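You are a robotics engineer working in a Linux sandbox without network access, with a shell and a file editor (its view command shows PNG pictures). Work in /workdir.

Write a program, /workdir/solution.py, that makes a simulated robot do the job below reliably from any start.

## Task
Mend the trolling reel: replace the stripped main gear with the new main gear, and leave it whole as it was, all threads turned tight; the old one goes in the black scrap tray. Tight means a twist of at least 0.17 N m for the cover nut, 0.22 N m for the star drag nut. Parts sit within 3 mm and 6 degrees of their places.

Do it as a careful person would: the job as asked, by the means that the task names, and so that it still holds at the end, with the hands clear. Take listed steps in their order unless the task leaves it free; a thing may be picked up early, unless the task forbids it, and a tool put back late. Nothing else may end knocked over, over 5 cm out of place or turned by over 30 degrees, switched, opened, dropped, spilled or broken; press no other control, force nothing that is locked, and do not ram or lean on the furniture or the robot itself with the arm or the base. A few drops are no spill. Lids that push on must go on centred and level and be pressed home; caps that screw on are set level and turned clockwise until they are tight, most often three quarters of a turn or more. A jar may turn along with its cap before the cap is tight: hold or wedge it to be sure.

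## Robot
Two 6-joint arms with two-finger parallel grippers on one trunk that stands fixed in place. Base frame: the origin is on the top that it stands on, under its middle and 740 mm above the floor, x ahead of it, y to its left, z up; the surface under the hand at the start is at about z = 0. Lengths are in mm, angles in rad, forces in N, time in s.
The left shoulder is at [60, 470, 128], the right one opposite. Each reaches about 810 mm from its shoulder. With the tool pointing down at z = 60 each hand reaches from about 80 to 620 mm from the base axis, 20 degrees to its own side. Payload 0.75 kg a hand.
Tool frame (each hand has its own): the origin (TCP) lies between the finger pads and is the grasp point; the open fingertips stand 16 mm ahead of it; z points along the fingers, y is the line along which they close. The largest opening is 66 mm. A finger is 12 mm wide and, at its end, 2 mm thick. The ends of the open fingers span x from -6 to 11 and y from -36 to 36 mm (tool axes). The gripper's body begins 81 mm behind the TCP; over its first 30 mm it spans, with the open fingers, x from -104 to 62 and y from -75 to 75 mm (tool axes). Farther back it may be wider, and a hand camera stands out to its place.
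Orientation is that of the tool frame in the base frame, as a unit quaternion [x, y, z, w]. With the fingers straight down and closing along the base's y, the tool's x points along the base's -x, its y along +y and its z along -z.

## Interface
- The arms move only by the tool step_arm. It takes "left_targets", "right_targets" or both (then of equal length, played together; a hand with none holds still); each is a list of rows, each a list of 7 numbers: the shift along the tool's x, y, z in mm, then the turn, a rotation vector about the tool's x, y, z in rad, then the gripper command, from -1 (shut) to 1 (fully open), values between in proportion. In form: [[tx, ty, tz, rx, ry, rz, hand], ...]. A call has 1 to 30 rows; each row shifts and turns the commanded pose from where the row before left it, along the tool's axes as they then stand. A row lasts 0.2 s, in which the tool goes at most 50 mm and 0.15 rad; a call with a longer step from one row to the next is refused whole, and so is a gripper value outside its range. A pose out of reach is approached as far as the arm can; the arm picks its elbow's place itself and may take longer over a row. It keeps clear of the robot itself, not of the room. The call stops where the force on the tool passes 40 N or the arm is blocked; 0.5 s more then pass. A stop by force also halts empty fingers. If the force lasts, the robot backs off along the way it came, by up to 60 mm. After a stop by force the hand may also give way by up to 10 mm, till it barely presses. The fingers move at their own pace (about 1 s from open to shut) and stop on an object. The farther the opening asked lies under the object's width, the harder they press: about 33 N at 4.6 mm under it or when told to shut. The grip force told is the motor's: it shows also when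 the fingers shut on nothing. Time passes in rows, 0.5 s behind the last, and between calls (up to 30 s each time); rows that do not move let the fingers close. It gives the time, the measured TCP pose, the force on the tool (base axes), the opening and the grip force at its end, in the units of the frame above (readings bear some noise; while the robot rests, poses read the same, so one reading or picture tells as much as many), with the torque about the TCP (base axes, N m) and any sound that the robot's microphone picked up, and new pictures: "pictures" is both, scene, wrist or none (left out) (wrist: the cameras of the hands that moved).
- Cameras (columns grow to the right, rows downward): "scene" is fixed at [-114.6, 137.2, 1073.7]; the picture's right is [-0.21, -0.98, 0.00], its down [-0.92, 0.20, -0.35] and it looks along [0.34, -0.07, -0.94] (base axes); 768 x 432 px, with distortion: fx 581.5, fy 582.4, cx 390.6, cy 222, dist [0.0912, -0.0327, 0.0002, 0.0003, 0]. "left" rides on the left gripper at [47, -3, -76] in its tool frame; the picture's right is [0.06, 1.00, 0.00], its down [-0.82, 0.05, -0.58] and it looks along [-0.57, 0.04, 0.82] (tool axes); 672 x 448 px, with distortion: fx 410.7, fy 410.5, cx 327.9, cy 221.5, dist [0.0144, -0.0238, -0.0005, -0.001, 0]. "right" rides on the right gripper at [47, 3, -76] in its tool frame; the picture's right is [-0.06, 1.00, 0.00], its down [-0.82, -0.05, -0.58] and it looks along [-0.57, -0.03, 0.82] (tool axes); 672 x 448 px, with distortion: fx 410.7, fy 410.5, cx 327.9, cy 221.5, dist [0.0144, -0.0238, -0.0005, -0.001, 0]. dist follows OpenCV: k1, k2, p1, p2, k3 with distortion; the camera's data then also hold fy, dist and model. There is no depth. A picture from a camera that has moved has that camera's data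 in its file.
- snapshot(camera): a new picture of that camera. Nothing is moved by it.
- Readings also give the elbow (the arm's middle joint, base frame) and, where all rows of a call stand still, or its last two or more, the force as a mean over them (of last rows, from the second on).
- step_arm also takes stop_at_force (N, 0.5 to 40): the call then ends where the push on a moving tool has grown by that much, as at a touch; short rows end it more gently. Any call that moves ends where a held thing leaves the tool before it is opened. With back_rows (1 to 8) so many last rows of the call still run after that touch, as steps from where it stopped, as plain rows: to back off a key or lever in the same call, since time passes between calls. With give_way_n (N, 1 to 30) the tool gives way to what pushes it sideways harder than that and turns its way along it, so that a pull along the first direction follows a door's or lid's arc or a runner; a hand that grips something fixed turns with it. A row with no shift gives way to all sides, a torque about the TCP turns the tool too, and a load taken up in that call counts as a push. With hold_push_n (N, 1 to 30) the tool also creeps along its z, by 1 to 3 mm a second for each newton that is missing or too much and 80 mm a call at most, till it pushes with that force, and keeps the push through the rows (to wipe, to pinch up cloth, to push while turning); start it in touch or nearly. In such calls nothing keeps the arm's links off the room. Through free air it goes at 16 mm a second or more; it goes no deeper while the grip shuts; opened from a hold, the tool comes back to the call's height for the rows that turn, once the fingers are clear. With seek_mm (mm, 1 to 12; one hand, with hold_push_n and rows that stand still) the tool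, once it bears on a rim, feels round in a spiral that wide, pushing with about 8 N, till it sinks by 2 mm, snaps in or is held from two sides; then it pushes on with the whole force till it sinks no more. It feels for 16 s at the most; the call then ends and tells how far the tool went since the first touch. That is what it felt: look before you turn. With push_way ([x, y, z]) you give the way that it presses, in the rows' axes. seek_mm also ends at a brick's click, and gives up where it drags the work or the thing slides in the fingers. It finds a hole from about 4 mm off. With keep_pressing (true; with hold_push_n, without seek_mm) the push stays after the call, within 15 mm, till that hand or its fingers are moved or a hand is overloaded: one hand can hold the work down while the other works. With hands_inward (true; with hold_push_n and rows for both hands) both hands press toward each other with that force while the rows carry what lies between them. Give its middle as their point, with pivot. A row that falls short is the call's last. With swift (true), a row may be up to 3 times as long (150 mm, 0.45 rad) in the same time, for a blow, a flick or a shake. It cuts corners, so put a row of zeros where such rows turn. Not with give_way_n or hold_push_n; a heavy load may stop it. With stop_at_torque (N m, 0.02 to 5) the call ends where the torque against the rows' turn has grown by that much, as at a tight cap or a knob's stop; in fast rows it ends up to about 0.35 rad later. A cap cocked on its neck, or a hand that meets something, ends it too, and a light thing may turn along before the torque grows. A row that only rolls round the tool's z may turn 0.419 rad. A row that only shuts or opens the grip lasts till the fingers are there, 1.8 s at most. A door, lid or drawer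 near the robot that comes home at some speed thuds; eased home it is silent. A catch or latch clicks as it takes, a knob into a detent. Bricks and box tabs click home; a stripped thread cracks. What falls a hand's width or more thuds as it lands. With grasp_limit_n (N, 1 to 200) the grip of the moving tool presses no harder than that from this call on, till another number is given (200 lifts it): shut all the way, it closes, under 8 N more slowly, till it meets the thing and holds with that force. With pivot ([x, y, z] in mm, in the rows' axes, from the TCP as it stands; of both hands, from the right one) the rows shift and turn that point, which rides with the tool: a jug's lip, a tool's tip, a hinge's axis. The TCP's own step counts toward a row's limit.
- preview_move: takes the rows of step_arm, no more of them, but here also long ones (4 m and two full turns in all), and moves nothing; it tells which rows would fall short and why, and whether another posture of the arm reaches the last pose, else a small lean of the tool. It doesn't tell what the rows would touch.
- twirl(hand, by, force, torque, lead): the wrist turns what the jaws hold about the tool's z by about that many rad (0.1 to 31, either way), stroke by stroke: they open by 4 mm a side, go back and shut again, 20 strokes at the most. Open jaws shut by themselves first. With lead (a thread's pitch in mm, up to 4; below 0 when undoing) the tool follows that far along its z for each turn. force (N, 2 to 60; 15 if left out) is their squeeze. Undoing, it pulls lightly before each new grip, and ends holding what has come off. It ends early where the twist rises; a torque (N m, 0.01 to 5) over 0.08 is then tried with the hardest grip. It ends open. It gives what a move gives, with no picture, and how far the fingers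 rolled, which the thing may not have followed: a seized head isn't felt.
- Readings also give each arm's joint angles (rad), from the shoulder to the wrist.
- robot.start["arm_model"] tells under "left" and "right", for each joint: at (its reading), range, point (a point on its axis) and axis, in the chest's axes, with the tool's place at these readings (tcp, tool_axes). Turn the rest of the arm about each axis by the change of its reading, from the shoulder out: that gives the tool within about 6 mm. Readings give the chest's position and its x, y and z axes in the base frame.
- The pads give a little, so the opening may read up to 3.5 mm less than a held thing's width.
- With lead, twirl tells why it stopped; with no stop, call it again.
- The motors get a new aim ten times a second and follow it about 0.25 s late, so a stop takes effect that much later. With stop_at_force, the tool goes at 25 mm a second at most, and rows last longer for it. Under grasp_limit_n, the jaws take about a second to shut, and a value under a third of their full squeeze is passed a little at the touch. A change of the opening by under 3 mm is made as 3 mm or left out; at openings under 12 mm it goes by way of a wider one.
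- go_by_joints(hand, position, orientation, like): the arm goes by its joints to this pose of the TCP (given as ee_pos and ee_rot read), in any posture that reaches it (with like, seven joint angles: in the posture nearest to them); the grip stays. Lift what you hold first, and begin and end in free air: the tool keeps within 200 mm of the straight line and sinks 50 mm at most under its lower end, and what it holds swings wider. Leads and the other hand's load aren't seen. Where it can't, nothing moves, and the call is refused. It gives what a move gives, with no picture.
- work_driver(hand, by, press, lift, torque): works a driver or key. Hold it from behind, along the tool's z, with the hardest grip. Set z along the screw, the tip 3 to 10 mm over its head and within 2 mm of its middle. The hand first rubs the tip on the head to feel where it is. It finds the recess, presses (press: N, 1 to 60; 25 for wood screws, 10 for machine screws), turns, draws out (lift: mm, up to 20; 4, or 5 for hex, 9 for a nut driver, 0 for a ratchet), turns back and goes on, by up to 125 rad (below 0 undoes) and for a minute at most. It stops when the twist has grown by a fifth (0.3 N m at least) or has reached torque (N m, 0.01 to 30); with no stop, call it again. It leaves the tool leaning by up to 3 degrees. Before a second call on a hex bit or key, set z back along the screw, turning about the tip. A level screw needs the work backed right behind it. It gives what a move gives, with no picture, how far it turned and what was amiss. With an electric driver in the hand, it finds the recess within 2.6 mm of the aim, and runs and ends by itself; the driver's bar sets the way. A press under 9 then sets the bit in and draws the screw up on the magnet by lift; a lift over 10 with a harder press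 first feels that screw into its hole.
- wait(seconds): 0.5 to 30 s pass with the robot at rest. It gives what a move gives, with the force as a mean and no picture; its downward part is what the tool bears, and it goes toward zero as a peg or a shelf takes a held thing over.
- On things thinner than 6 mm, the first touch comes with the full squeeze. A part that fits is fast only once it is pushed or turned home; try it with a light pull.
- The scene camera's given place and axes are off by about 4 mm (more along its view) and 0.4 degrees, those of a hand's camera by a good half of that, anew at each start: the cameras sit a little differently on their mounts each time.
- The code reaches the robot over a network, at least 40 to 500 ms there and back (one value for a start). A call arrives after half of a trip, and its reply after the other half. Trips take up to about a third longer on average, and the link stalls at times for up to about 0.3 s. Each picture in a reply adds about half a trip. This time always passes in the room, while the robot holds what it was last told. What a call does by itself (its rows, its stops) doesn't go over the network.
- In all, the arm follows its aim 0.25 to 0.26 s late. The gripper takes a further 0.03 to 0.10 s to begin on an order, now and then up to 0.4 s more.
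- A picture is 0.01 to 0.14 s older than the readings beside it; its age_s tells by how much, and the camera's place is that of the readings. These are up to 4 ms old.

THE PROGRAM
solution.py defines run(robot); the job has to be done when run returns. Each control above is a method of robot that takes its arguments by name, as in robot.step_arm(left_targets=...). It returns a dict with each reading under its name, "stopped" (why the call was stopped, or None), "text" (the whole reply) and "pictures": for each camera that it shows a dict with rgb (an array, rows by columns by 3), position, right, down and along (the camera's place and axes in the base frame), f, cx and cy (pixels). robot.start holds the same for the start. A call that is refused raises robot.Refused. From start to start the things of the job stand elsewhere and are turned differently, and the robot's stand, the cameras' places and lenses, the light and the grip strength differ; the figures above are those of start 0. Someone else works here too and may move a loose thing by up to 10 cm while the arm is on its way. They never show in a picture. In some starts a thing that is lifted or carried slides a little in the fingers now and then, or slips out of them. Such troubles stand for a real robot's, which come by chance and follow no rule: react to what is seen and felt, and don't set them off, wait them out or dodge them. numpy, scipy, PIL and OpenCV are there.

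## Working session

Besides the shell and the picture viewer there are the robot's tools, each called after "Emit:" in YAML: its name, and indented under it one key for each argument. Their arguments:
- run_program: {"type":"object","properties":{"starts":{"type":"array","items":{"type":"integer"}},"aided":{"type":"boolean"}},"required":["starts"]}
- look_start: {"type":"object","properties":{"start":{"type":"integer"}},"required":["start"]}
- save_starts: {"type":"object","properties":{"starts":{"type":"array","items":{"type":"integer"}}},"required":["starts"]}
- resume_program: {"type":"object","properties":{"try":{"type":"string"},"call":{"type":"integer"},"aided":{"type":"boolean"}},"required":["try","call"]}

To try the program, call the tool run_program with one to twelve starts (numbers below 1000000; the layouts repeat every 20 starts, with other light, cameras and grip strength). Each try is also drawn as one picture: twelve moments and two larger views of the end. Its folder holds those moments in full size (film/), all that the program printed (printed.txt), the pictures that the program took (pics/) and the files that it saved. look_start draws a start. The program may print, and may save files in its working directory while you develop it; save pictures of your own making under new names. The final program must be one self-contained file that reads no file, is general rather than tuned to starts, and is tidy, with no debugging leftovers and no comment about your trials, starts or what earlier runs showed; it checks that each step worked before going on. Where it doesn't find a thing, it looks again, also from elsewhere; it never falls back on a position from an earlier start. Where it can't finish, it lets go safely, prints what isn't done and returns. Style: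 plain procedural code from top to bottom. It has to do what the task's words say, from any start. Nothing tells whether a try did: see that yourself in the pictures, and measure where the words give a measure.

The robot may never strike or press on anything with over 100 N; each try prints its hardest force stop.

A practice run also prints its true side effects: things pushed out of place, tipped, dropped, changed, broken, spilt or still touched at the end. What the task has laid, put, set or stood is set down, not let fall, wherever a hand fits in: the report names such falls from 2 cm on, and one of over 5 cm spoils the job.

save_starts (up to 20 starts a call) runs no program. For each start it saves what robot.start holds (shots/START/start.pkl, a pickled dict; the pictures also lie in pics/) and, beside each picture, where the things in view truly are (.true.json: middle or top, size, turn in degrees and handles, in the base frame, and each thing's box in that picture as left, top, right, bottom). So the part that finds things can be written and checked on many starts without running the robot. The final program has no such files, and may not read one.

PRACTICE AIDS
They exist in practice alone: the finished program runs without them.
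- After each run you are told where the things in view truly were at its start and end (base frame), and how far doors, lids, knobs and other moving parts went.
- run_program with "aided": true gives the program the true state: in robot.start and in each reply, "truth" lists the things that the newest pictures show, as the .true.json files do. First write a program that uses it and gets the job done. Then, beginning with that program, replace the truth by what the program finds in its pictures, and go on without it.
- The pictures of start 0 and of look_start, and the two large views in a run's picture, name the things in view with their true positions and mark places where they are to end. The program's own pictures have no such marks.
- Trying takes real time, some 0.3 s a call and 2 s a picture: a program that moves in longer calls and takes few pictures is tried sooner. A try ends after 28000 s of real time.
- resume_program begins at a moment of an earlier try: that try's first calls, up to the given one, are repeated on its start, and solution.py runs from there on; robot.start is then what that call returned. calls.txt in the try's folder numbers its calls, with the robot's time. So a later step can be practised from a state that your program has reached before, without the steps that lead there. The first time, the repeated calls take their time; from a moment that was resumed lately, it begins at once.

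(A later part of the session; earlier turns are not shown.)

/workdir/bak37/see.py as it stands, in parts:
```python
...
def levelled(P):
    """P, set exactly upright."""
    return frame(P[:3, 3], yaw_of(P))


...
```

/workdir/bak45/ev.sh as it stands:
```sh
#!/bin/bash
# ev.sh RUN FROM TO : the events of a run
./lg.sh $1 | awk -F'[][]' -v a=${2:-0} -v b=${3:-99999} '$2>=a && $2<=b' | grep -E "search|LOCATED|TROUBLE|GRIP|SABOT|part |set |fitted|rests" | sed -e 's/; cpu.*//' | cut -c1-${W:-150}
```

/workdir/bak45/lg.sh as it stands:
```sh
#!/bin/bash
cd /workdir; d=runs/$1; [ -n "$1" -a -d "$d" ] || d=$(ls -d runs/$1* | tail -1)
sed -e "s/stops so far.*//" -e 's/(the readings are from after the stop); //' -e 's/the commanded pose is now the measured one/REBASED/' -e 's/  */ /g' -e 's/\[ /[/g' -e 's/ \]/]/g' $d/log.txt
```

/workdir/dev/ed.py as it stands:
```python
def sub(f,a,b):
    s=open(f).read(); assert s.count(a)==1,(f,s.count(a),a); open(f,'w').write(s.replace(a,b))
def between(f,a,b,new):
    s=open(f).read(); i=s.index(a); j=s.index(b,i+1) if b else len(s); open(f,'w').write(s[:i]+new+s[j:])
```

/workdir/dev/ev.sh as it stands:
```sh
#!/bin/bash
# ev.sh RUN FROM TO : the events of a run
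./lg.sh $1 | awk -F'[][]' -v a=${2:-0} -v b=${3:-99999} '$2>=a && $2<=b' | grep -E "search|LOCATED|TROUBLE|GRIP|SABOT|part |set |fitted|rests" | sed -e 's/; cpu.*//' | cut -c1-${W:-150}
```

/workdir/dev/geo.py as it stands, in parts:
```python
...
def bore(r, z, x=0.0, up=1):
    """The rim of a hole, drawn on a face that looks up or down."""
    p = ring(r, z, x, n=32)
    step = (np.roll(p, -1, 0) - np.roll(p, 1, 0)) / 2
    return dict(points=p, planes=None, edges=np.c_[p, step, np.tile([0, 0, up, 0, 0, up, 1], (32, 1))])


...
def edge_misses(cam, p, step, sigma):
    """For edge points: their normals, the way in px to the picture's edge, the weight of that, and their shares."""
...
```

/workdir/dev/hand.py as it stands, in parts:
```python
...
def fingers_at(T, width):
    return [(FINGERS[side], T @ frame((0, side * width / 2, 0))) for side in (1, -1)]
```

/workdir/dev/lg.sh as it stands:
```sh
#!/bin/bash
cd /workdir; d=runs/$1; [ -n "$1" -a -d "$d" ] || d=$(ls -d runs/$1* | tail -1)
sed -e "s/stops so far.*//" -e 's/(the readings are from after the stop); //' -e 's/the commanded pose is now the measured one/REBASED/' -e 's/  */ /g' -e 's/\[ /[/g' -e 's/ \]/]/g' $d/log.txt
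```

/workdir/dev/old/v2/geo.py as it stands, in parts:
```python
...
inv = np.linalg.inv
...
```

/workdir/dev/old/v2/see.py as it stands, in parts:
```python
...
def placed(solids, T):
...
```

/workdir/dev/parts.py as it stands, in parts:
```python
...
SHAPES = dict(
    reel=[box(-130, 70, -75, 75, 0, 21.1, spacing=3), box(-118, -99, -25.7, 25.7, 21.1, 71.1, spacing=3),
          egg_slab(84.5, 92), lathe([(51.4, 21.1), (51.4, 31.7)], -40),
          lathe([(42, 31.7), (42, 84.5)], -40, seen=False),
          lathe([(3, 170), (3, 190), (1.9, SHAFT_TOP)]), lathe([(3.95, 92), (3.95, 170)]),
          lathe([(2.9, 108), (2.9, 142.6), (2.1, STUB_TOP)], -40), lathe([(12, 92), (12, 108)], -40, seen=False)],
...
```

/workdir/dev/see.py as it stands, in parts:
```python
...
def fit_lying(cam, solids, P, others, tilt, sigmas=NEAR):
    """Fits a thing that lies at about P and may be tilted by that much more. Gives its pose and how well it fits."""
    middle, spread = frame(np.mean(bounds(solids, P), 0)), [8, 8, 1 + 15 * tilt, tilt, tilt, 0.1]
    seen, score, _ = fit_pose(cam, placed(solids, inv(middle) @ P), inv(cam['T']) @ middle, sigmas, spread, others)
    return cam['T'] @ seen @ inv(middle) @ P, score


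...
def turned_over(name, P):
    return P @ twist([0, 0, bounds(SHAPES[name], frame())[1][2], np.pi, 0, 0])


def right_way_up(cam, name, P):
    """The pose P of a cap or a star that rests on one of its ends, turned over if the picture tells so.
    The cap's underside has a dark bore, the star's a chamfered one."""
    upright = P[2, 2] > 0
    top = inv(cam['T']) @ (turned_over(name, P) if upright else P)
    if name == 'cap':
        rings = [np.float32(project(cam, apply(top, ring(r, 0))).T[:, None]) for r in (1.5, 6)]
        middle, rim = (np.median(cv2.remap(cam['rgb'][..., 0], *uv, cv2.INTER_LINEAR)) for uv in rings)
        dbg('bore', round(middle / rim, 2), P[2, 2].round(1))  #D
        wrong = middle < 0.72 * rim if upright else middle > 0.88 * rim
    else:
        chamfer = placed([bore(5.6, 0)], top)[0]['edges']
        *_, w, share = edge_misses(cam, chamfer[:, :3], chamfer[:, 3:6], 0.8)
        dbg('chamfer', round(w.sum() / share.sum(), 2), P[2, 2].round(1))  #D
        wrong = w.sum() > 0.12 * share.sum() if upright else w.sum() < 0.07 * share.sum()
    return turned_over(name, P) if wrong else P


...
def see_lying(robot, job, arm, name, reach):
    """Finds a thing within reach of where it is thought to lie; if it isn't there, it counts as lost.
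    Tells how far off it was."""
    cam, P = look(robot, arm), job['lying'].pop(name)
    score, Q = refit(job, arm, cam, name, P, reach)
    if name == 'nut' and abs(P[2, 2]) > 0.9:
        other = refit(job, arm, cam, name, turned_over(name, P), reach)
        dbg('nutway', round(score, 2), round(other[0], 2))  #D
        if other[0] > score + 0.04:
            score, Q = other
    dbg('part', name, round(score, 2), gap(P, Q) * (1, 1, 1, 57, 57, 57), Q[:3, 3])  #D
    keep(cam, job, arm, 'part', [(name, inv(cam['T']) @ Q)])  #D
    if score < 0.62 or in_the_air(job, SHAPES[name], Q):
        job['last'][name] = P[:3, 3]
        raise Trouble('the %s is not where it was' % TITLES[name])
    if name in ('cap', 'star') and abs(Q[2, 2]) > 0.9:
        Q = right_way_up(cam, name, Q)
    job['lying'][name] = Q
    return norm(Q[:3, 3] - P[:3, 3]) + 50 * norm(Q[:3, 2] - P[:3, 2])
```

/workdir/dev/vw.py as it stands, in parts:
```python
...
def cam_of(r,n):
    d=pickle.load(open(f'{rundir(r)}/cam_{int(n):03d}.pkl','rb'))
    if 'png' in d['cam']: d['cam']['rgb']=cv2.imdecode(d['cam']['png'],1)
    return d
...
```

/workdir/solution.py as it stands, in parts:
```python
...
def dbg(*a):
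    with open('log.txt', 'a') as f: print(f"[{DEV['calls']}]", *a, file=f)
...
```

```bash
cd /workdir/dev; export OMP_NUM_THREADS=1; W=140 ./ev.sh 047_start149 585 885; echo; W=150 ./ev.sh 047_start160 0 90; ./lg.sh 047_start160 | grep -E "LEAFLET|errors"; ./lg.sh 047_start160 | awk -F'[][]' '$2>=1132 && $2<=1142' | cut -c1-200; ls ../runs/047_start149 | grep -E "cam_(8[0-9][0-9])" | tr '\n' ' '
```

```text
[593] TROUBLE the new gear has slipped from the fingers [201.77 3.22 234.79]
[613] search new 0.37 [269. -21. 4.] 3; 0.20 [265. -20. 28.] 96; 0.20 [266. -22. 20.] 175
[616] search new 0.47 [270. -18. 17.] 177; 0.47 [270. -18. -1.] 1; 0.11 [268. -25. 26.] 86
[616] LOCATED new [269.86 -17.6 17.02] [0. -0.04 -1.] truth None
[616] GRIP right new False lean -30.0 66.0
[621] part new 0.87 [-0.65 2.26 -1.53 -2.04 -0.6 0.03] [269.21 -15.35 15.48]
[625] part new 0.87 [0.26 -0.8 -0.48 0.01 0.06 -0.01] [269.47 -16.15 15.01]
[648] set new 3.2
[652] part new 0.82 [0.36 2.58 -0.06 -0.49 -0.27 0.18] [345.19 -422.87 29.82]
[652] GRIP right new False lean -33.0 66.0
[658] part new 0.51 [1.71 -0.93 5.64 9.37 4.96 0.55] [346.9 -423.8 35.46]
[658] TROUBLE the new gear is not where it was [364.8 -462.82 83.28]
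[676] search new 0.29 [352. -436. 27.] 89; 0.07 [357. -413. 27.] 92; 0.07 [343. -421. 27.] 91
[678] search new 0.10 [354. -436. 27.] 89; 0.09 [357. -435. 27.] 90; 0.08 [355. -415. 18.] 179
[680] search new 0.22 [353. -436. 26.] 92; 0.19 [353. -438. 26.] 95; 0.14 [349. -439. 27.] 90
[682] search new 0.34 [353. -436. 26.] 90; 0.34 [353. -436. 26.] 90; 0.33 [358. -412. 25.] 91
[685] search new 0.26 [352. -436. 28.] 91; 0.24 [351. -436. 28.] 91; 0.11 [348. -429. 28.] 89
[687] search new 0.28 [352. -437. 28.] 89; 0.27 [352. -437. 27.] 89; 0.26 [348. -429. 28.] 92
[690] search new 0.14 [350. -437. 27.] 90; 0.07 [359. -434. 27.] 89; 0.05 [351. -419. 27.] 94
[692] search new 0.42 [356. -435. 27.] 89; 0.37 [360. -442. 27.] 90; 0.36 [355. -436. 27.] 89
[694] search new 0.04 [129. 79. 110.] 174; 0.04 [120. 80. 48.] 94; 0.02 [101. 68. 47.] 84
[697] search new 0.09 [182. 38. 119.] 95; 0.09 [180. 39. 119.] 93; 0.07 [185. 35. 119.] 96
[700] search new 0.00 [130. 570. 0.] 0; 0.00 [105. 610. 0.] 2; 0.00 [108. 672. -1.] 0
[703] search new 0.08 [158. -26. 110.] 178; 0.05 [163. -27. 119.] 91; 0.04 [166. -42. 91.] 2
[705] search new 0.22 [354. -433. 26.] 88; 0.12 [259. -596. 37.] 76; 0.07 [263. -598. 38.] 92
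[707] search new 0.10 [257. -599. 39.] 88; 0.08 [258. -610. 39.] 88; 0.07 [255. -600. 38.] 88
[709] search new 0.08 [264. -581. 26.] 90; 0.06 [263. -594. 39.] 87; 0.05 [257. -607. 40.] 90
[711] search new 0.07 [241. -593. 39.] 88; 0.06 [269. -604. 13.] 9; 0.06 [263. -585. 27.] 89
[715] search new 0.02 [213. 305. 27.] 89; 0.02 [213. 304. 27.] 90; 0.01 [196. 230. 18.] 177
[718] search new 0.07 [145. 6. 119.] 82; 0.06 [196. 16. 119.] 92; 0.06 [201. 17. 118.] 90
[721] search new 0.02 [153. 351. 26.] 82; 0.02 [137. 333. 27.] 93; 0.02 [150. 338. 27.] 92
[724] search new 0.00 [-7. -377. -0.] 0; 0.00 [-22. -329. 0.] 2; 0.00 [-27. -271. 0.] 0
[726] search new 0.34 [352. -434. 28.] 91; 0.33 [353. -433. 27.] 91; 0.33 [352. -434. 28.] 91
[729] search new 0.04 [165. 131. 96.] 77; 0.03 [158. 105. 98.] 97; 0.03 [179. 77. 117.] 91
[732] search new 0.06 [151. -6. 111.] 175; 0.06 [146. 46. 136.] 93; 0.05 [157. 62. 120.] 92
[735] search new 0.04 [129. 331. 18.] 178; 0.03 [123. 327. -0.] 3; 0.02 [133. 348. 27.] 87
[738] search new 0.39 [352. -440. 28.] 89; 0.38 [348. -433. 27.] 90; 0.38 [352. -440. 27.] 89
[740] search new 0.29 [352. -436. 27.] 90; 0.29 [352. -436. 27.] 90; 0.11 [348. -429. 27.] 91
[740] LOCATED new [352.86 -435.96 26.16] [-0.48 0.87 -0.01] truth None
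[740] GRIP right new False lean -35.0 66.0
[744] part new 0.78 [0.92 -3.78 -0.33 0.71 0.55 0.36] [353.78 -439.74 25.83]
[747] part new 0.78 [0.66 0.18 1.62 -5. -3.61 1.06] [354.44 -439.56 27.45]
[773] set new 4.7
[777] part new 0.8 [0.13 0.45 -3.23 -0. -0. 1.12] [373.22 -425.75 1.29]
[777] GRIP right new True lean -0.0 42.0
[781] part new 0.73 [-2.5 2.53 -1.11 0. 0. -0.48] [370.72 -423.22 0.18]
[784] part new 0.74 [0.35 0.27 0.21 0. 0. -0.35] [371.07 -422.95 0.38]
[825] rests new 0.7
[832] fitted new 0.79 [-0.19 0.03 1.4 0.02 -0.06 0.]
[832] GRIP right drum True lean -0.0 54.0
[836] part drum 0.84 [0.17 -0.01 0.01 0. 0. 0.01] [341. -614.74 0.52]
[839] part drum 0.84 [0.08 -0.24 0.56 0. 0. 0.8] [341.08 -614.98 1.08]
[873] rests drum 2.0
[880] fitted drum 0.83 [-0.35 -0.54 -0.84 0.32 0.32 0.]
[880] GRIP right cover True lean -0.0 53
[883] part cover 0.83 [0.07 -0.02 -0.03 0. 0. 0.06] [438.17 -605.74 1.51]

[3] search reel 0.42 [240. -37. -0.] 0; 0.42 [240. -37. -1.] 0; 0.42 [240. -37. -0.] 0
[21] search leaflet 0.19 [440. -155. 2.] 0; 0.18 [436. -86. 1.] 0; 0.18 [435. -87. 1.] 0
[22] search tray 0.19 [296. -317. 0.] 0; 0.17 [331. -168. 0.] 0; 0.17 [334. -168. 0.] 0
[24] search tray 0.07 [348. -285. 2.] 0; 0.06 [264. -285. -1.] 0; 0.05 [343. -301. -1.] 0
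[26] search tray 0.10 [343. -296. 1.] 0; 0.09 [339. -287. 3.] 0; 0.07 [340. -307. 3.] 0
[28] search tray 0.07 [340. -319. 1.] 0; 0.06 [342. -310. 2.] 0; 0.06 [340. -305. 1.] 0
[30] search tray 0.10 [350. -165. 4.] 0; 0.10 [350. -159. 4.] 0; 0.05 [350. -150. 4.] 0
[34] search tray 0.09 [338. -172. 4.] 0; 0.08 [338. -205. 5.] 0; 0.06 [341. -214. 3.] 0
[38] search tray 0.05 [345. -215. 2.] 0; 0.05 [341. -159. 4.] 0; 0.04 [342. -125. 2.] 0
[41] search tray 0.11 [250. 26. -0.] 0; 0.00 [490. -3. 0.] 0; 0.00 [466. -62. -0.] 0
[61] search tray 0.05 [205. 213. -0.] 0; 0.05 [214. 209. -10.] 0; 0.05 [211. 211. -7.] 0
[63] search tray 0.03 [214. 192. -1.] 0; 0.03 [162. 192. 0.] 0; 0.03 [208. 168. -1.] 0
[65] search tray 0.05 [209. 210. -6.] 0; 0.04 [202. 168. -1.] 0; 0.04 [202. 169. -1.] 0
[69] search tray 0.11 [355. -304. 0.] 0; 0.10 [354. -290. 0.] 0; 0.06 [354. -316. 1.] 0
[71] search tray 0.08 [349. -291. 1.] 0; 0.07 [350. -319. 1.] 0; 0.04 [351. -280. 1.] 0
[73] search tray 0.10 [349. -300. 1.] 0; 0.06 [345. -282. 2.] 0; 0.06 [346. -305. 2.] 0
[76] search tray 0.27 [204. -285. -4.] 0; 0.13 [340. -261. 1.] 0; 0.12 [340. -276. 1.] 0
[78] search tray 0.40 [204. -283. -4.] 0; 0.23 [204. -298. -4.] 0; 0.14 [198. -287. 1.] 0
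[78] LOCATED tray [203.54 -283.42 -3.69] [-0. -0. 1.] truth None
[82] fitted cap 0.74 [0.14 -0.04 0.21 -0.43 0.21 0.]
[84] fitted cap 0.78 [-0.13 0.06 -0.29 0.01 -0.04 -0.]
[19] errors [0.29 0.29 -0.56 -2.38 0.75 -0.6] [-0.13 0.14 -0.29] [240.77 -43.07 -0.01]
[21] LEAFLET [535.95 -144.53 1.34] 6.317616733524763 None
[58] errors [0.11 -0.37 -0.55 -0.45 -1.67 0.18] [0.18 0.03 0.14] [240.55 -38.14 0.07]
[1134] part crank 0.83 [1.31 0.37 0.04 0. 0. 0.57] [290.43 -475.69 -1.83]
[1136] settle 1 [0.26 0.43 -0.93 -0.11 0.04 0.06]
[1137] part crank 0.84 [0.07 0.19 0.44 0. 0. 0.04] [290.5 -475.5 -1.39]
[1138] BEARS pad [290.3 -475.2 -0.3] z [-0.2 -0.1] lag [0.6 0.3 -0.6 -0. -0.2 0.1] w 38.1 F [-1.6 -2. 13.5] [0.26 0.22 -0.01] roll 0.03
[1140] grip crank pad [290.3 -474.6 -0.2] z [-0.2 -0.1] lag [3.4 -0.3 2.5 -0. -0.9 -0.1] w 20.8 F [-0.5 -0.7 0.1] [0.04 -0.06 -0.05] roll 0.04
cam_832.pkl cam_836.pkl cam_839.pkl cam_852.pkl cam_853.pkl cam_873.pkl cam_880.pkl cam_883.pkl cam_887.pkl 
```

```bash
cd /workdir/dev; export OMP_NUM_THREADS=1; python3 vw.py 047_start149:616 047_start149:658 047_start149:832 047_start160:22 047_start160:76 047_start160:78 -c 3 -s 0.8
```

```text
(no output)
```

View /workdir/v/a.png

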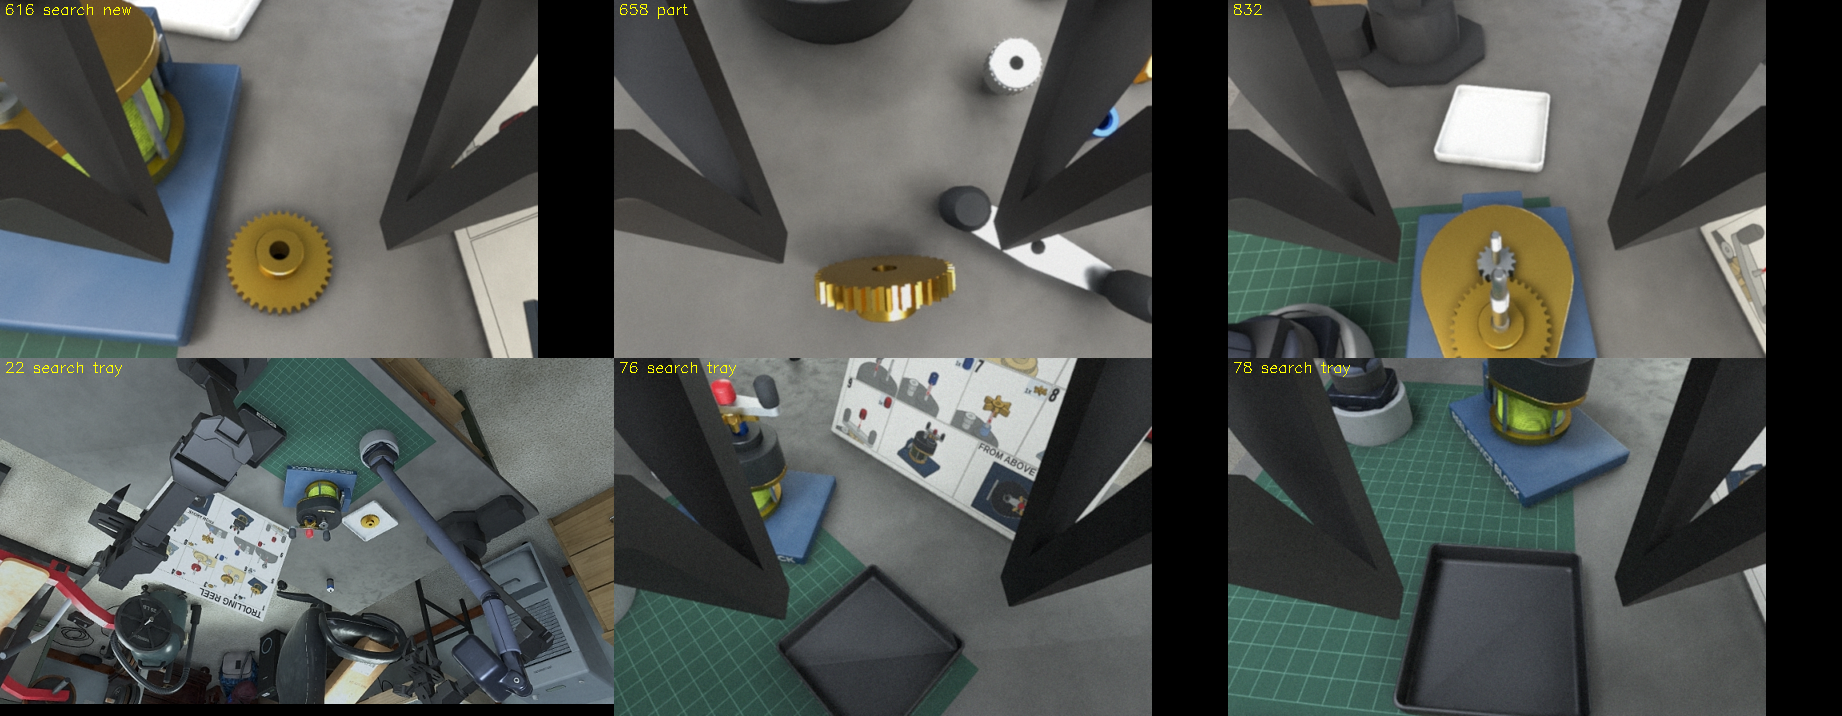

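```bash
cd /workdir/dev; export OMP_NUM_THREADS=1; cat > m3.py <<'E'
import sys,pickle,glob,os,re
from util import np,cv2
from see import *
from vw import cam_of
rows=[]
for d in sorted(glob.glob('../runs/03[4-9]_start*')+glob.glob('../runs/04[0-7]_start*')):
    run=os.path.basename(d)
    if not os.path.exists(d+'/log.txt'): continue
    for l in open(d+'/log.txt'):
        m=re.match(r'\[(\d+)\] part (old|new) ([\d.]+)',l)
        if not m or float(m[3])<0.62: continue
        try: c=cam_of(run,m[1])
        except Exception as e: continue
        cam=c['cam']; name,T=cam['show'][0]
        if name not in('old','new'): continue
        P=cam['T']@T
        if abs(P[2,2])<0.9: continue
        hand=fingers_at(inv(c['mount']),c['width'])
        U=P if P[2,2]>0 else turned_over(name,P)
        sc=fit_lying(cam,SHAPES[name],levelled(U),hand,0.005)[1]
        top=inv(cam['T'])@turned_over(name,U)
        e=placed([bore(13,0)],top)[0]['edges']
        *_,w,share=edge_misses(cam,e[:,:3],e[:,3:6],1.5)
        rows.append((P[2,2]>0,round(sc,2),round(w.sum()/share.sum(),2),name,run,m[1],m[3]))
up=[r for r in rows if r[0]]
print(len(up),'upright: fit',np.percentile([r[1] for r in up],[0,2,10,50]),'ring',np.percentile([r[2] for r in up],[0,2,10,50]))
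for r in rows:
    if not r[0]: print(*r[1:])
E
timeout 560 python3 m3.py
```

```text
206 upright: fit [0.72 0.74 0.75 0.81] ring [0.64 0.65 0.71 0.8 ]
0.29 0.01 new 036_start128 819 0.86
0.32 0.04 new 036_start128 823 0.86
0.21 0.01 new 036_start128 974 0.87
0.27 0.01 new 036_start128 978 0.87
0.21 0.01 new 036_start128 1112 0.87
0.27 0.0 new 036_start128 1115 0.87
0.21 0.01 new 036_start128 1254 0.87
0.26 0.0 new 036_start128 1256 0.87
0.21 0.0 new 036_start128 1276 0.87
0.25 0.01 new 036_start128 1279 0.87
0.83 0.81 new 047_start149 621 0.87
0.84 0.82 new 047_start149 625 0.87
```

```bash
cd /workdir/dev; export OMP_NUM_THREADS=1; cat > /tmp/e.py <<'E'
import sys; sys.path.insert(0,'/workdir/dev')
from ed import *
sub('see.py','''def right_way_up(cam, name, P):
    """The pose P of a cap or a star that rests on one of its ends, turned over if the picture tells so.
    The cap's underside has a dark bore, the star's a chamfered one."""
''','''def circle_seen(cam, T, r, sigma):
    """How much of a circle round the origin of T the picture shows as an edge."""
    edges = placed([bore(r, 0)], T)[0]['edges']
    *_, w, share = edge_misses(cam, edges[:, :3], edges[:, 3:6], sigma)
    return w.sum() / share.sum()


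def right_way_up(cam, name, P):
    """The pose P of a cap, a star or a gear that rests on one of its ends, turned over if the picture tells so.
    The cap's underside has a dark bore, the star's a chamfered one, and a gear's has no hub."""
''')
s=open('see.py').read(); a=s.index("    else:\n        chamfer = placed"); b=s.index("    return turned_over(name, P) if wrong else P")
open('see.py','w').write(s[:a]+'''    elif name == 'star':
        chamfer = circle_seen(cam, top, 5.6, 0.8)
        dbg('chamfer', round(chamfer, 2), P[2, 2].round(1))  #D
        wrong = chamfer > 0.12 if upright else chamfer < 0.07
    else:
        wrong = not upright and circle_seen(cam, top, 13, 1.5) > 0.35
'''+s[b:])
sub('see.py',"    if name in ('cap', 'star') and abs(Q[2, 2]) > 0.9:","    if name in ('cap', 'star', 'old', 'new') and abs(Q[2, 2]) > 0.9:")
E
python3 /tmp/e.py; python3 final.py; cat > m4.py <<'E'
import sys; sys.path.insert(0,'/workdir')
import solution as S
from vw import cam_of
for r,n in (('047_start149',621),('047_start149',625),('047_start149',781),('036_start128',819),('036_start128',978)):
    cam=cam_of(r,n)['cam']; name,T=cam['show'][0]; P=cam['T']@T; Q=S.right_way_up(cam,name,P)
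    print(r,n,name,round(P[2,2],2),'->',round(Q[2,2],2),Q[:3,3].round(1))
E
python3 m4.py; grep -nE "dbg|state\(|keep\(|DEV|truth|pickle|open\(|#D|time\." ../solution.py; grep -n "print(" ../solution.py; grep -nE "#" ../solution.py | grep -v -- "-----" | cut -c1-150 | sed -e 's/^\([0-9]*\):.*  # /\1: /' | head -50
```

```text
lines 1910 longest 120 dupes set() unused ['run']
047_start149 621 new -1.0 -> 1.0 [269.4 -16.7  -2.5]
047_start149 625 new -1.0 -> 1.0 [269.7 -17.5  -3. ]
047_start149 781 new 1.0 -> 1.0 [ 370.7 -423.2    0.2]
036_start128 819 new -1.0 -> -1.0 [286.3 -29.9  15.7]
036_start128 978 new -1.0 -> -1.0 [ 386.1 -491.5   16.8]
1871:            print('Mishap: %s.' % trouble)
1884:        print('The hands could not be drawn back: %s.' % trouble)
1906:            print('Not done: %s.' % '; '.join(words % TITLES[thing] for _, thing, words in STEPS[k:]))
1909:        print('The reel is mended.')
85:# A shape is a list of convex solids. A solid has corners, bounding planes and edges. Each row of its edges holds a
86:# point, the step to the next one, the normals of the two faces that meet there, and whether they meet sharply.
87:# One without planes is a mere drawing: it is seen, but hides nothing and touches nothing.
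179:# Here points and poses are in the camera's frame, and others is a list of (solids, pose) that may hide a shape.
331: one long straight edge must not decide
344: of the seven readings, those that are real joints
383: the middle of the fingertips lies at x = PAD, z = TIP in the tool's frame
430:# The reel's frame stands on the table under the main shaft; the small threaded stub is at x = -40.
431:# A part's own frame lies on its underside, on the shaft that goes through it.
436: a thread's pitch and length
438: the angle of the side cover's two flat sides
487:# For searches: the cap's groove and bore tell its ends apart, and from afar a gear's teeth blur into a rim.
492:# For planning: a finger fits into the cover, and the leaflet's stand is given a berth.
496:# Colours, as the least and the most (hue, saturation, value).
503:# The ways in which each thing can lie: its tilt, and the turn after which it then looks the same, both in degrees.
508: about its own z, before it is tilted
548: for a part that can't be set down upright at once
569: what the tool's shift and turn count for when it is brought in
570: and what it costs to move each joint for that
571: above this height the TCP may go anywhere
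572: the upward force (N) from which the tool surely bears on something
702: too near the robot's own body; the command stays as it is
827: the sigmas of a fit, from a rough guess
828: and from a good one
1039: how far the hand can lean when it grips; above 0 with its camera on the low side
1174: a gear on its rim tends to fall toward its hub
1179: set down on the edges of its knobs, it rolls onto its side
1229: scores of a search
1230: the height from which a hand looks over the table
1231: places from which it sees all of it
1280: these may have been pushed aside
1281: an underside has fewer edges to fit
1303: these are wide enough to lie propped up on something
1360: puts p in the gap between the fingers
1405: it was something else
1413: wipes out its printed lines
1470: the fingers have centred it
1498: until it has proved good
1537: the opening at which the fingers drive the star without squeezing it
1538: how far the wrist may roll to either side
1539: and how far the hand may turn round the cover nut, beside the main shaft
1677: the part's height when its hole meets the shaft
1682: these two hide the reel
1887: what sits over the main gear, from the bottom up
1898: on: the parts on the reel, in its frame. lying: things on the table. last: where a lost thing was last.
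1899: fixed: the robot's body and the leaflet. barred: other space to keep out of.
1900: failed: the grips that went wrong in this step. veer: by how much the views are turned, anew for each try.
```

Emit:
run_program:
  starts: [161,162,163,164,165,166,167,168,169,170,171,172]

```text
start 161: the program ran to its end; ended at 1657 s after 1192 calls; force stops 0; side effects: none; picture: runs/048_start161/film.png
truly, at the start (base frame, mm): trolling reel middle [209.0, -94.0, 96.0], turned -120.0 degrees; new main gear middle [248.0, 166.0, 13.0], turned -109.0 degrees; side cover middle [208.0, -96.0, 117.0], turned -120.0 degrees; reel crank middle [194.0, -120.0, 187.0], turned -120.0 degrees; cover nut middle [214.0, -85.0, 142.0], turned -120.0 degrees; star drag nut middle [194.0, -120.0, 164.0], turned -120.0 degrees; crank cap middle [194.0, -120.0, 189.0], turned -120.0 degrees; black scrap tray top [221.0, -331.0, 4.0], turned -94.0 degrees; black scrap tray middle [221.0, -331.0, 15.0], turned -94.0 degrees; gear change leaflet middle [556.0, -193.0, 133.0], turned -90.0 degrees; white spares tray middle [248.0, 166.0, 8.0], turned -109.0 degrees
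truly, at the end (base frame, mm): trolling reel middle [209.0, -95.0, 96.0], turned -120.0 degrees; new main gear middle [194.0, -120.0, 105.0], turned -57.0 degrees; side cover middle [207.0, -97.0, 117.0], turned -121.0 degrees; reel crank middle [194.0, -120.0, 187.0], turned -120.0 degrees; cover nut middle [214.0, -86.0, 143.0], turned -159.0 degrees; star drag nut middle [194.0, -121.0, 164.0], turned -32.0 degrees; crank cap middle [194.0, -121.0, 189.0], turned -121.0 degrees; stripped main gear middle [220.0, -331.0, 13.0], turned -138.0 degrees; black scrap tray top [221.0, -331.0, 4.0], turned -94.0 degrees; black scrap tray middle [221.0, -331.0, 15.0], turned -94.0 degrees; white spares tray middle [248.0, 166.0, 8.0], turned -109.0 degrees; gear change leaflet middle [556.0, -193.0, 133.0], turned -90.0 degrees; decoy motor middle [580.0, 290.0, 27.0], turned 102.0 degrees
Mishap: the new gear has slipped from the fingers.
The reel is mended.

start 162: the program ran to its end; ended at 1689 s after 1147 calls; force stops 0; side effects: none; picture: runs/048_start162/film.png
truly, at the start (base frame, mm): trolling reel middle [167.0, -43.0, 96.0], turned -95.0 degrees; new main gear middle [213.0, 195.0, 13.0], turned -81.0 degrees; side cover middle [167.0, -45.0, 117.0], turned -95.0 degrees; reel crank middle [164.0, -72.0, 187.0], turned -95.0 degrees; cover nut middle [168.0, -33.0, 142.0], turned -95.0 degrees; star drag nut middle [164.0, -72.0, 164.0], turned -95.0 degrees; crank cap middle [164.0, -72.0, 189.0], turned -95.0 degrees; black scrap tray top [172.0, -273.0, 4.0], turned -89.0 degrees; black scrap tray middle [172.0, -273.0, 15.0], turned -89.0 degrees; gear change leaflet middle [514.0, -99.0, 133.0], turned -96.0 degrees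; decoy motor middle [530.0, 340.0, 27.0], turned 102.0 degrees; white spares tray middle [213.0, 195.0, 8.0], turned -81.0 degrees
truly, at the end (base frame, mm): trolling reel middle [166.0, -45.0, 96.0], turned -95.0 degrees; new main gear middle [164.0, -74.0, 105.0], turned -60.0 degrees; side cover middle [167.0, -46.0, 117.0], turned -96.0 degrees; reel crank middle [164.0, -74.0, 187.0], turned -95.0 degrees; cover nut middle [167.0, -35.0, 143.0], turned -143.0 degrees; star drag nut middle [163.0, -74.0, 164.0], turned 9.0 degrees; crank cap middle [163.0, -74.0, 189.0], turned -97.0 degrees; stripped main gear middle [170.0, -277.0, 13.0], turned -119.0 degrees; black scrap tray top [172.0, -273.0, 4.0], turned -89.0 degrees; black scrap tray middle [172.0, -273.0, 15.0], turned -89.0 degrees; decoy motor middle [530.0, 340.0, 27.0], turned 102.0 degrees; white spares tray middle [213.0, 195.0, 8.0], turned -81.0 degrees
Mishap: the drag drum is not where it was.
The reel is mended.

start 163: the program ran to its end; ended at 1868 s after 1182 calls; force stops 0; side effects: none; picture: runs/048_start163/film.png
truly, at the start (base frame, mm): trolling reel middle [166.0, 41.0, 96.0], turned -98.0 degrees; new main gear middle [143.0, 267.0, 13.0], turned -99.0 degrees; side cover middle [165.0, 39.0, 117.0], turned -98.0 degrees; reel crank middle [162.0, 11.0, 187.0], turned -98.0 degrees; cover nut middle [167.0, 51.0, 142.0], turned -98.0 degrees; star drag nut middle [162.0, 11.0, 164.0], turned -98.0 degrees; crank cap middle [162.0, 11.0, 189.0], turned -98.0 degrees; black scrap tray top [172.0, -240.0, 4.0], turned -96.0 degrees; gear change leaflet middle [462.0, -72.0, 133.0], turned -95.0 degrees; black scrap tray middle [172.0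, -240.0, 15.0], turned -96.0 degrees; white spares tray middle [143.0, 267.0, 8.0], turned -99.0 degrees
truly, at the end (base frame, mm): trolling reel middle [165.0, 39.0, 96.0], turned -98.0 degrees; new main gear middle [161.0, 10.0, 105.0], turned -102.0 degrees; side cover middle [165.0, 37.0, 117.0], turned -96.0 degrees; reel crank middle [161.0, 10.0, 187.0], turned -97.0 degrees; cover nut middle [166.0, 49.0, 143.0], turned -160.0 degrees; star drag nut middle [161.0, 10.0, 164.0], turned -19.0 degrees; crank cap middle [161.0, 10.0, 189.0], turned -96.0 degrees; stripped main gear middle [172.0, -241.0, 13.0], turned -115.0 degrees; black scrap tray top [172.0, -240.0, 4.0], turned -96.0 degrees; decoy motor middle [480.0, 390.0, 27.0], turned 102.0 degrees; white spares tray middle [143.0, 267.0, 8.0], turned -99.0 degrees; black scrap tray middle [172.0, -240.0, 15.0], turned -96.0 degrees
Mishap: the crank has slipped from the fingers.
The reel is mended.

start 164: the program ran to its end; ended at 2013 s after 1207 calls; force stops 0; side effects: none; picture: runs/048_start164/film.png
truly, at the start (base frame, mm): trolling reel middle [197.0, 25.0, 96.0], turned -94.0 degrees; new main gear middle [186.0, 311.0, 13.0], turned -106.0 degrees; side cover middle [197.0, 23.0, 117.0], turned -94.0 degrees; spacer sleeve middle [195.0, -5.0, 150.0], turned -94.0 degrees; reel crank middle [195.0, -5.0, 187.0], turned -94.0 degrees; cover nut middle [198.0, 35.0, 142.0], turned -94.0 degrees; star drag nut middle [195.0, -5.0, 164.0], turned -94.0 degrees; crank cap middle [195.0, -5.0, 189.0], turned -94.0 degrees; black scrap tray top [176.0, -176.0, 4.0], turned -85.0 degrees; black scrap tray middle [176.0, -176.0, 15.0], turned -85.0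 degrees; gear change leaflet middle [521.0, -45.0, 133.0], turned -94.0 degrees; white spares tray middle [186.0, 311.0, 8.0], turned -106.0 degrees
truly, at the end (base frame, mm): trolling reel middle [196.0, 24.0, 96.0], turned -94.0 degrees; new main gear middle [194.0, -5.0, 105.0], turned -90.0 degrees; side cover middle [197.0, 22.0, 117.0], turned -94.0 degrees; spacer sleeve middle [194.0, -5.0, 150.0], turned -95.0 degrees; reel crank middle [194.0, -6.0, 187.0], turned -94.0 degrees; cover nut middle [197.0, 34.0, 143.0], turned 88.0 degrees; star drag nut middle [194.0, -6.0, 164.0], turned 12.0 degrees; crank cap middle [194.0, -6.0, 189.0], turned -98.0 degrees; stripped main gear middle [175.0, -179.0, 13.0], turned -111.0 degrees; black scrap tray top [176.0, -176.0, 4.0], turned -85.0 degrees; white spares tray middle [186.0, 311.0, 8.0], turned -106.0 degrees; decoy motor middle [530.0, 440.0, 27.0], turned 102.0 degrees; black scrap tray middle [176.0, -176.0, 15.0], turned -85.0 degrees
Mishap: the cover nut is not where it was.
The reel is mended.

start 165: the program ran to its end; ended at 1723 s after 1211 calls; force stops 0; side effects: none; picture: runs/048_start165/film.png
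truly, at the start (base frame, mm): trolling reel middle [161.0, -65.0, 96.0], turned -100.0 degrees; new main gear middle [217.0, 237.0, 13.0], turned -110.0 degrees; side cover middle [160.0, -67.0, 117.0], turned -100.0 degrees; reel crank middle [155.0, -94.0, 187.0], turned -100.0 degrees; cover nut middle [162.0, -55.0, 142.0], turned -100.0 degrees; star drag nut middle [155.0, -94.0, 164.0], turned -100.0 degrees; crank cap middle [155.0, -94.0, 189.0], turned -100.0 degrees; black scrap tray top [189.0, -280.0, 4.0], turned -86.0 degrees; black scrap tray middle [189.0, -280.0, 15.0], turned -86.0 degrees; decoy motor middle [530.0, 340.0, 27.0], turned 102.0 degrees; gear change leaflet middle [505.0, -95.0, 133.0], turned -91.0 degrees; white spares tray middle [217.0, 237.0, 8.0], turned -110.0 degrees
truly, at the end (base frame, mm): trolling reel middle [160.0, -68.0, 96.0], turned -101.0 degrees; new main gear middle [154.0, -97.0, 105.0], turned -103.0 degrees; side cover middle [159.0, -71.0, 117.0], turned -101.0 degrees; reel crank middle [154.0, -98.0, 187.0], turned -101.0 degrees; cover nut middle [162.0, -58.0, 142.0], turned -157.0 degrees; star drag nut middle [154.0, -97.0, 164.0], turned 4.0 degrees; crank cap middle [154.0, -97.0, 189.0], turned -102.0 degrees; stripped main gear middle [188.0, -281.0, 13.0], turned -123.0 degrees; black scrap tray top [189.0, -279.0, 4.0], turned -86.0 degrees; black scrap tray middle [189.0, -279.0, 15.0], turned -86.0 degrees; white spares tray middle [216.0, 237.0, 8.0], turned -110.0 degrees; decoy motor middle [530.0, 340.0, 27.0], turned 102.0 degrees
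Mishap: the crank is not where it was.
The reel is mended.

start 166: the program ran to its end; ended at 1631 s after 1139 calls; force stops 0; side effects: none; picture: runs/048_start166/film.png
truly, at the start (base frame, mm): trolling reel middle [171.0, 22.0, 96.0], turned -102.0 degrees; new main gear middle [145.0, 278.0, 13.0], turned -69.0 degrees; side cover middle [171.0, 20.0, 117.0], turned -102.0 degrees; reel crank middle [165.0, -8.0, 187.0], turned -102.0 degrees; cover nut middle [173.0, 31.0, 142.0], turned -102.0 degrees; star drag nut middle [165.0, -8.0, 164.0], turned -102.0 degrees; crank cap middle [165.0, -8.0, 189.0], turned -102.0 degrees; black scrap tray top [167.0, -231.0, 4.0], turned -93.0 degrees; gear change leaflet middle [447.0, -93.0, 133.0], turned -95.0 degrees; black scrap tray middle [167.0, -231.0, 15.0], turned -93.0 degrees; white spares tray middle [145.0, 278.0, 8.0], turned -69.0 degrees
truly, at the end (base frame, mm): trolling reel middle [171.0, 20.0, 96.0], turned -102.0 degrees; new main gear middle [165.0, -8.0, 105.0], turned -100.0 degrees; side cover middle [171.0, 18.0, 117.0], turned -102.0 degrees; reel crank middle [165.0, -8.0, 187.0], turned -102.0 degrees; cover nut middle [173.0, 30.0, 143.0], turned 109.0 degrees; star drag nut middle [165.0, -9.0, 164.0], turned -103.0 degrees; crank cap middle [165.0, -9.0, 189.0], turned -97.0 degrees; stripped main gear middle [167.0, -235.0, 13.0], turned -115.0 degrees; black scrap tray top [167.0, -230.0, 4.0], turned -93.0 degrees; decoy motor middle [480.0, 390.0, 27.0], turned 102.0 degrees; white spares tray middle [146.0, 278.0, 8.0], turned -69.0 degrees; black scrap tray middle [167.0, -230.0, 15.0], turned -93.0 degrees
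The reel is mended.

start 167: the program ran to its end; ended at 2083 s after 1156 calls; force stops 0; side effects: none; picture: runs/048_start167/film.png
truly, at the start (base frame, mm): trolling reel middle [174.0, 7.0, 96.0], turned -75.0 degrees; new main gear middle [141.0, 279.0, 13.0], turned -59.0 degrees; side cover middle [175.0, 5.0, 117.0], turned -75.0 degrees; reel crank middle [182.0, -22.0, 187.0], turned -75.0 degrees; cover nut middle [171.0, 17.0, 142.0], turned -75.0 degrees; star drag nut middle [182.0, -22.0, 164.0], turned -75.0 degrees; crank cap middle [182.0, -22.0, 189.0], turned -75.0 degrees; black scrap tray top [143.0, -233.0, 4.0], turned -89.0 degrees; gear change leaflet middle [468.0, -102.0, 133.0], turned -93.0 degrees; black scrap tray middle [143.0, -233.0, 15.0], turned -89.0 degrees; decoy motor middle [480.0, 390.0, 27.0], turned 102.0 degrees; white spares tray middle [141.0, 279.0, 8.0], turned -59.0 degrees
truly, at the end (base frame, mm): trolling reel middle [171.0, 0.0, 96.0], turned -74.0 degrees; new main gear middle [180.0, -28.0, 105.0], turned -35.0 degrees; side cover middle [173.0, -1.0, 117.0], turned -74.0 degrees; reel crank middle [179.0, -29.0, 187.0], turned -74.0 degrees; cover nut middle [169.0, 10.0, 143.0], turned 122.0 degrees; star drag nut middle [180.0, -29.0, 164.0], turned -24.0 degrees; crank cap middle [180.0, -29.0, 189.0], turned -75.0 degrees; stripped main gear middle [140.0, -236.0, 13.0], turned -111.0 degrees; black scrap tray top [143.0, -233.0, 4.0], turned -89.0 degrees; decoy motor middle [480.0, 390.0, 27.0], turned 102.0 degrees; white spares tray middle [141.0, 279.0, 8.0], turned -59.0 degrees; black scrap tray middle [143.0, -233.0, 15.0], turned -89.0 degrees
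The reel is mended.

start 168: the program ran to its end; ended at 1949 s after 1268 calls; force stops 0; side effects: none; picture: runs/048_start168/film.png
truly, at the start (base frame, mm): trolling reel middle [191.0, -63.0, 96.0], turned -98.0 degrees; new main gear middle [195.0, 238.0, 13.0], turned -94.0 degrees; side cover middle [191.0, -65.0, 117.0], turned -98.0 degrees; reel crank middle [187.0, -93.0, 187.0], turned -98.0 degrees; cover nut middle [192.0, -53.0, 142.0], turned -98.0 degrees; star drag nut middle [187.0, -93.0, 164.0], turned -98.0 degrees; crank cap middle [187.0, -93.0, 189.0], turned -98.0 degrees; black scrap tray top [185.0, -270.0, 4.0], turned -90.0 degrees; black scrap tray middle [185.0, -270.0, 15.0], turned -90.0 degrees; gear change leaflet middle [504.0, -87.0, 133.0], turned -92.0 degrees; decoy motor middle [530.0, 340.0, 27.0], turned 102.0 degrees; white spares tray middle [195.0, 238.0, 8.0], turned -94.0 degrees
truly, at the end (base frame, mm): trolling reel middle [190.0, -64.0, 96.0], turned -98.0 degrees; new main gear middle [186.0, -93.0, 105.0], turned -73.0 degrees; side cover middle [190.0, -66.0, 117.0], turned -98.0 degrees; reel crank middle [186.0, -93.0, 187.0], turned -98.0 degrees; cover nut middle [192.0, -54.0, 143.0], turned -154.0 degrees; star drag nut middle [186.0, -94.0, 164.0], turned 10.0 degrees; crank cap middle [186.0, -94.0, 189.0], turned -99.0 degrees; stripped main gear middle [184.0, -271.0, 13.0], turned -121.0 degrees; black scrap tray top [185.0, -270.0, 4.0], turned -90.0 degrees; black scrap tray middle [185.0, -270.0, 15.0], turned -90.0 degrees; decoy motor middle [530.0, 340.0, 27.0], turned 102.0 degrees; white spares tray middle [195.0, 238.0, 8.0], turned -94.0 degrees
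Mishap: the crank is not where it was.
The reel is mended.

start 169: the program ran to its end; ended at 2140 s after 1200 calls; force stops 0; side effects: none; picture: runs/048_start169/film.png
truly, at the start (base frame, mm): trolling reel middle [153.0, 36.0, 96.0], turned -91.0 degrees; new main gear middle [168.0, 270.0, 13.0], turned -103.0 degrees; side cover middle [153.0, 34.0, 117.0], turned -91.0 degrees; spacer sleeve middle [153.0, 6.0, 150.0], turned -91.0 degrees; reel crank middle [153.0, 6.0, 187.0], turned -91.0 degrees; cover nut middle [154.0, 46.0, 142.0], turned -91.0 degrees; star drag nut middle [153.0, 6.0, 164.0], turned -91.0 degrees; crank cap middle [153.0, 6.0, 189.0], turned -91.0 degrees; gear change leaflet middle [471.0, -102.0, 133.0], turned -88.0 degrees; black scrap tray middle [146.0, -231.0, 15.0], turned -92.0 degrees; white spares tray middle [168.0, 270.0, 8.0], turned -103.0 degrees
truly, at the end (base frame, mm): trolling reel middle [153.0, 35.0, 96.0], turned -91.0 degrees; new main gear middle [153.0, 5.0, 105.0], turned -81.0 degrees; side cover middle [154.0, 34.0, 117.0], turned -91.0 degrees; spacer sleeve middle [152.0, 5.0, 150.0], turned -93.0 degrees; reel crank middle [152.0, 4.0, 187.0], turned -91.0 degrees; cover nut middle [153.0, 45.0, 143.0], turned 101.0 degrees; star drag nut middle [152.0, 5.0, 164.0], turned -2.0 degrees; crank cap middle [152.0, 5.0, 189.0], turned -95.0 degrees; stripped main gear middle [145.0, -232.0, 13.0], turned -111.0 degrees; decoy motor middle [480.0, 390.0, 27.0], turned 102.0 degrees; white spares tray middle [169.0, 270.0, 8.0], turned -103.0 degrees; black scrap tray middle [146.0, -231.0, 15.0], turned -92.0 degrees
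Mishap: the side cover is not where it was.
The reel is mended.

start 170: the program ran to its end; ended at 1700 s after 1176 calls; force stops 0; side effects: none; picture: runs/048_start170/film.png
truly, at the start (base frame, mm): trolling reel middle [192.0, -54.0, 96.0], turned -66.0 degrees; new main gear middle [181.0, 231.0, 13.0], turned -119.0 degrees; side cover middle [193.0, -56.0, 117.0], turned -66.0 degrees; reel crank middle [205.0, -82.0, 187.0], turned -66.0 degrees; cover nut middle [188.0, -45.0, 142.0], turned -66.0 degrees; star drag nut middle [205.0, -82.0, 164.0], turned -66.0 degrees; crank cap middle [205.0, -82.0, 189.0], turned -66.0 degrees; black scrap tray top [191.0, -275.0, 4.0], turned -89.0 degrees; black scrap tray middle [191.0, -275.0, 15.0], turned -89.0 degrees; decoy motor middle [530.0, 340.0, 27.0], turned 102.0 degrees; gear change leaflet middle [503.0, -148.0, 133.0], turned -94.0 degrees; white spares tray middle [181.0, 231.0, 8.0], turned -119.0 degrees
truly, at the end (base frame, mm): trolling reel middle [191.0, -58.0, 96.0], turned -66.0 degrees; new main gear middle [203.0, -85.0, 105.0], turned -63.0 degrees; side cover middle [191.0, -59.0, 117.0], turned -66.0 degrees; reel crank middle [203.0, -85.0, 187.0], turned -66.0 degrees; cover nut middle [187.0, -49.0, 143.0], turned 148.0 degrees; star drag nut middle [203.0, -85.0, 164.0], turned -82.0 degrees; crank cap middle [203.0, -85.0, 189.0], turned -66.0 degrees; stripped main gear middle [188.0, -278.0, 13.0], turned -127.0 degrees; black scrap tray middle [191.0, -275.0, 15.0], turned -89.0 degrees; decoy motor middle [530.0, 340.0, 27.0], turned 102.0 degrees; white spares tray middle [182.0, 231.0, 8.0], turned -119.0 degrees; gear change leaflet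 middle [503.0, -148.0, 133.0], turned -94.0 degrees
The reel is mended.

start 171: the program ran to its end; ended at 1753 s after 1236 calls; force stops 0; side effects: none; picture: runs/048_start171/film.png
truly, at the start (base frame, mm): trolling reel middle [194.0, 29.0, 96.0], turned -99.0 degrees; new main gear middle [206.0, 263.0, 13.0], turned -106.0 degrees; side cover middle [194.0, 27.0, 117.0], turned -99.0 degrees; spacer sleeve middle [189.0, -1.0, 150.0], turned -99.0 degrees; reel crank middle [189.0, -1.0, 187.0], turned -99.0 degrees; cover nut middle [196.0, 39.0, 142.0], turned -99.0 degrees; star drag nut middle [189.0, -1.0, 164.0], turned -99.0 degrees; crank cap middle [189.0, -1.0, 189.0], turned -99.0 degrees; black scrap tray top [191.0, -177.0, 4.0], turned -95.0 degrees; black scrap tray middle [191.0, -177.0, 15.0], turned -95.0 degrees; gear change leaflet middle [502.0, -42.0, 133.0], turned -91.0 degrees; white spares tray middle [206.0, 263.0, 8.0], turned -106.0 degrees
truly, at the end (base frame, mm): trolling reel middle [194.0, 28.0, 96.0], turned -99.0 degrees; new main gear middle [189.0, -2.0, 105.0], turned -118.0 degrees; side cover middle [195.0, 26.0, 117.0], turned -100.0 degrees; spacer sleeve middle [189.0, -2.0, 150.0], turned -100.0 degrees; reel crank middle [189.0, -2.0, 187.0], turned -99.0 degrees; cover nut middle [196.0, 38.0, 143.0], turned 107.0 degrees; star drag nut middle [189.0, -2.0, 164.0], turned 71.0 degrees; crank cap middle [189.0, -2.0, 189.0], turned -98.0 degrees; stripped main gear middle [190.0, -181.0, 13.0], turned -116.0 degrees; black scrap tray top [192.0, -177.0, 4.0], turned -95.0 degrees; decoy motor middle [530.0, 440.0, 27.0], turned 102.0 degrees; white spares tray middle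 [206.0, 263.0, 8.0], turned -106.0 degrees; black scrap tray middle [192.0, -177.0, 15.0], turned -95.0 degrees
The reel is mended.

start 172: the program ran to its end; ended at 2032 s after 1213 calls; force stops 0; side effects: none; picture: runs/048_start172/film.png
truly, at the start (base frame, mm): trolling reel middle [187.0, -61.0, 96.0], turned -78.0 degrees; new main gear middle [208.0, 190.0, 13.0], turned -56.0 degrees; side cover middle [187.0, -63.0, 117.0], turned -78.0 degrees; reel crank middle [193.0, -91.0, 187.0], turned -78.0 degrees; cover nut middle [185.0, -52.0, 142.0], turned -78.0 degrees; star drag nut middle [193.0, -91.0, 164.0], turned -78.0 degrees; crank cap middle [193.0, -91.0, 189.0], turned -78.0 degrees; black scrap tray top [177.0, -283.0, 4.0], turned -92.0 degrees; black scrap tray middle [177.0, -283.0, 15.0], turned -92.0 degrees; decoy motor middle [530.0, 340.0, 27.0], turned 102.0 degrees; white spares tray middle [208.0, 190.0, 8.0], turned -56.0 degrees
truly, at the end (base frame, mm): trolling reel middle [186.0, -65.0, 96.0], turned -79.0 degrees; new main gear middle [191.0, -95.0, 105.0], turned -16.0 degrees; side cover middle [186.0, -66.0, 117.0], turned -78.0 degrees; reel crank middle [191.0, -94.0, 187.0], turned -79.0 degrees; cover nut middle [184.0, -55.0, 143.0], turned -142.0 degrees; star drag nut middle [191.0, -94.0, 164.0], turned 140.0 degrees; crank cap middle [191.0, -94.0, 189.0], turned -81.0 degrees; stripped main gear middle [175.0, -284.0, 13.0], turned -122.0 degrees; black scrap tray top [177.0, -283.0, 4.0], turned -92.0 degrees; black scrap tray middle [177.0, -283.0, 15.0], turned -92.0 degrees; decoy motor middle [530.0, 340.0, 27.0], turned 102.0 degrees; white spares tray middle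 [208.0, 190.0, 8.0], turned -56.0 degrees
Mishap: the cover nut is not where it was.
The reel is mended.
```

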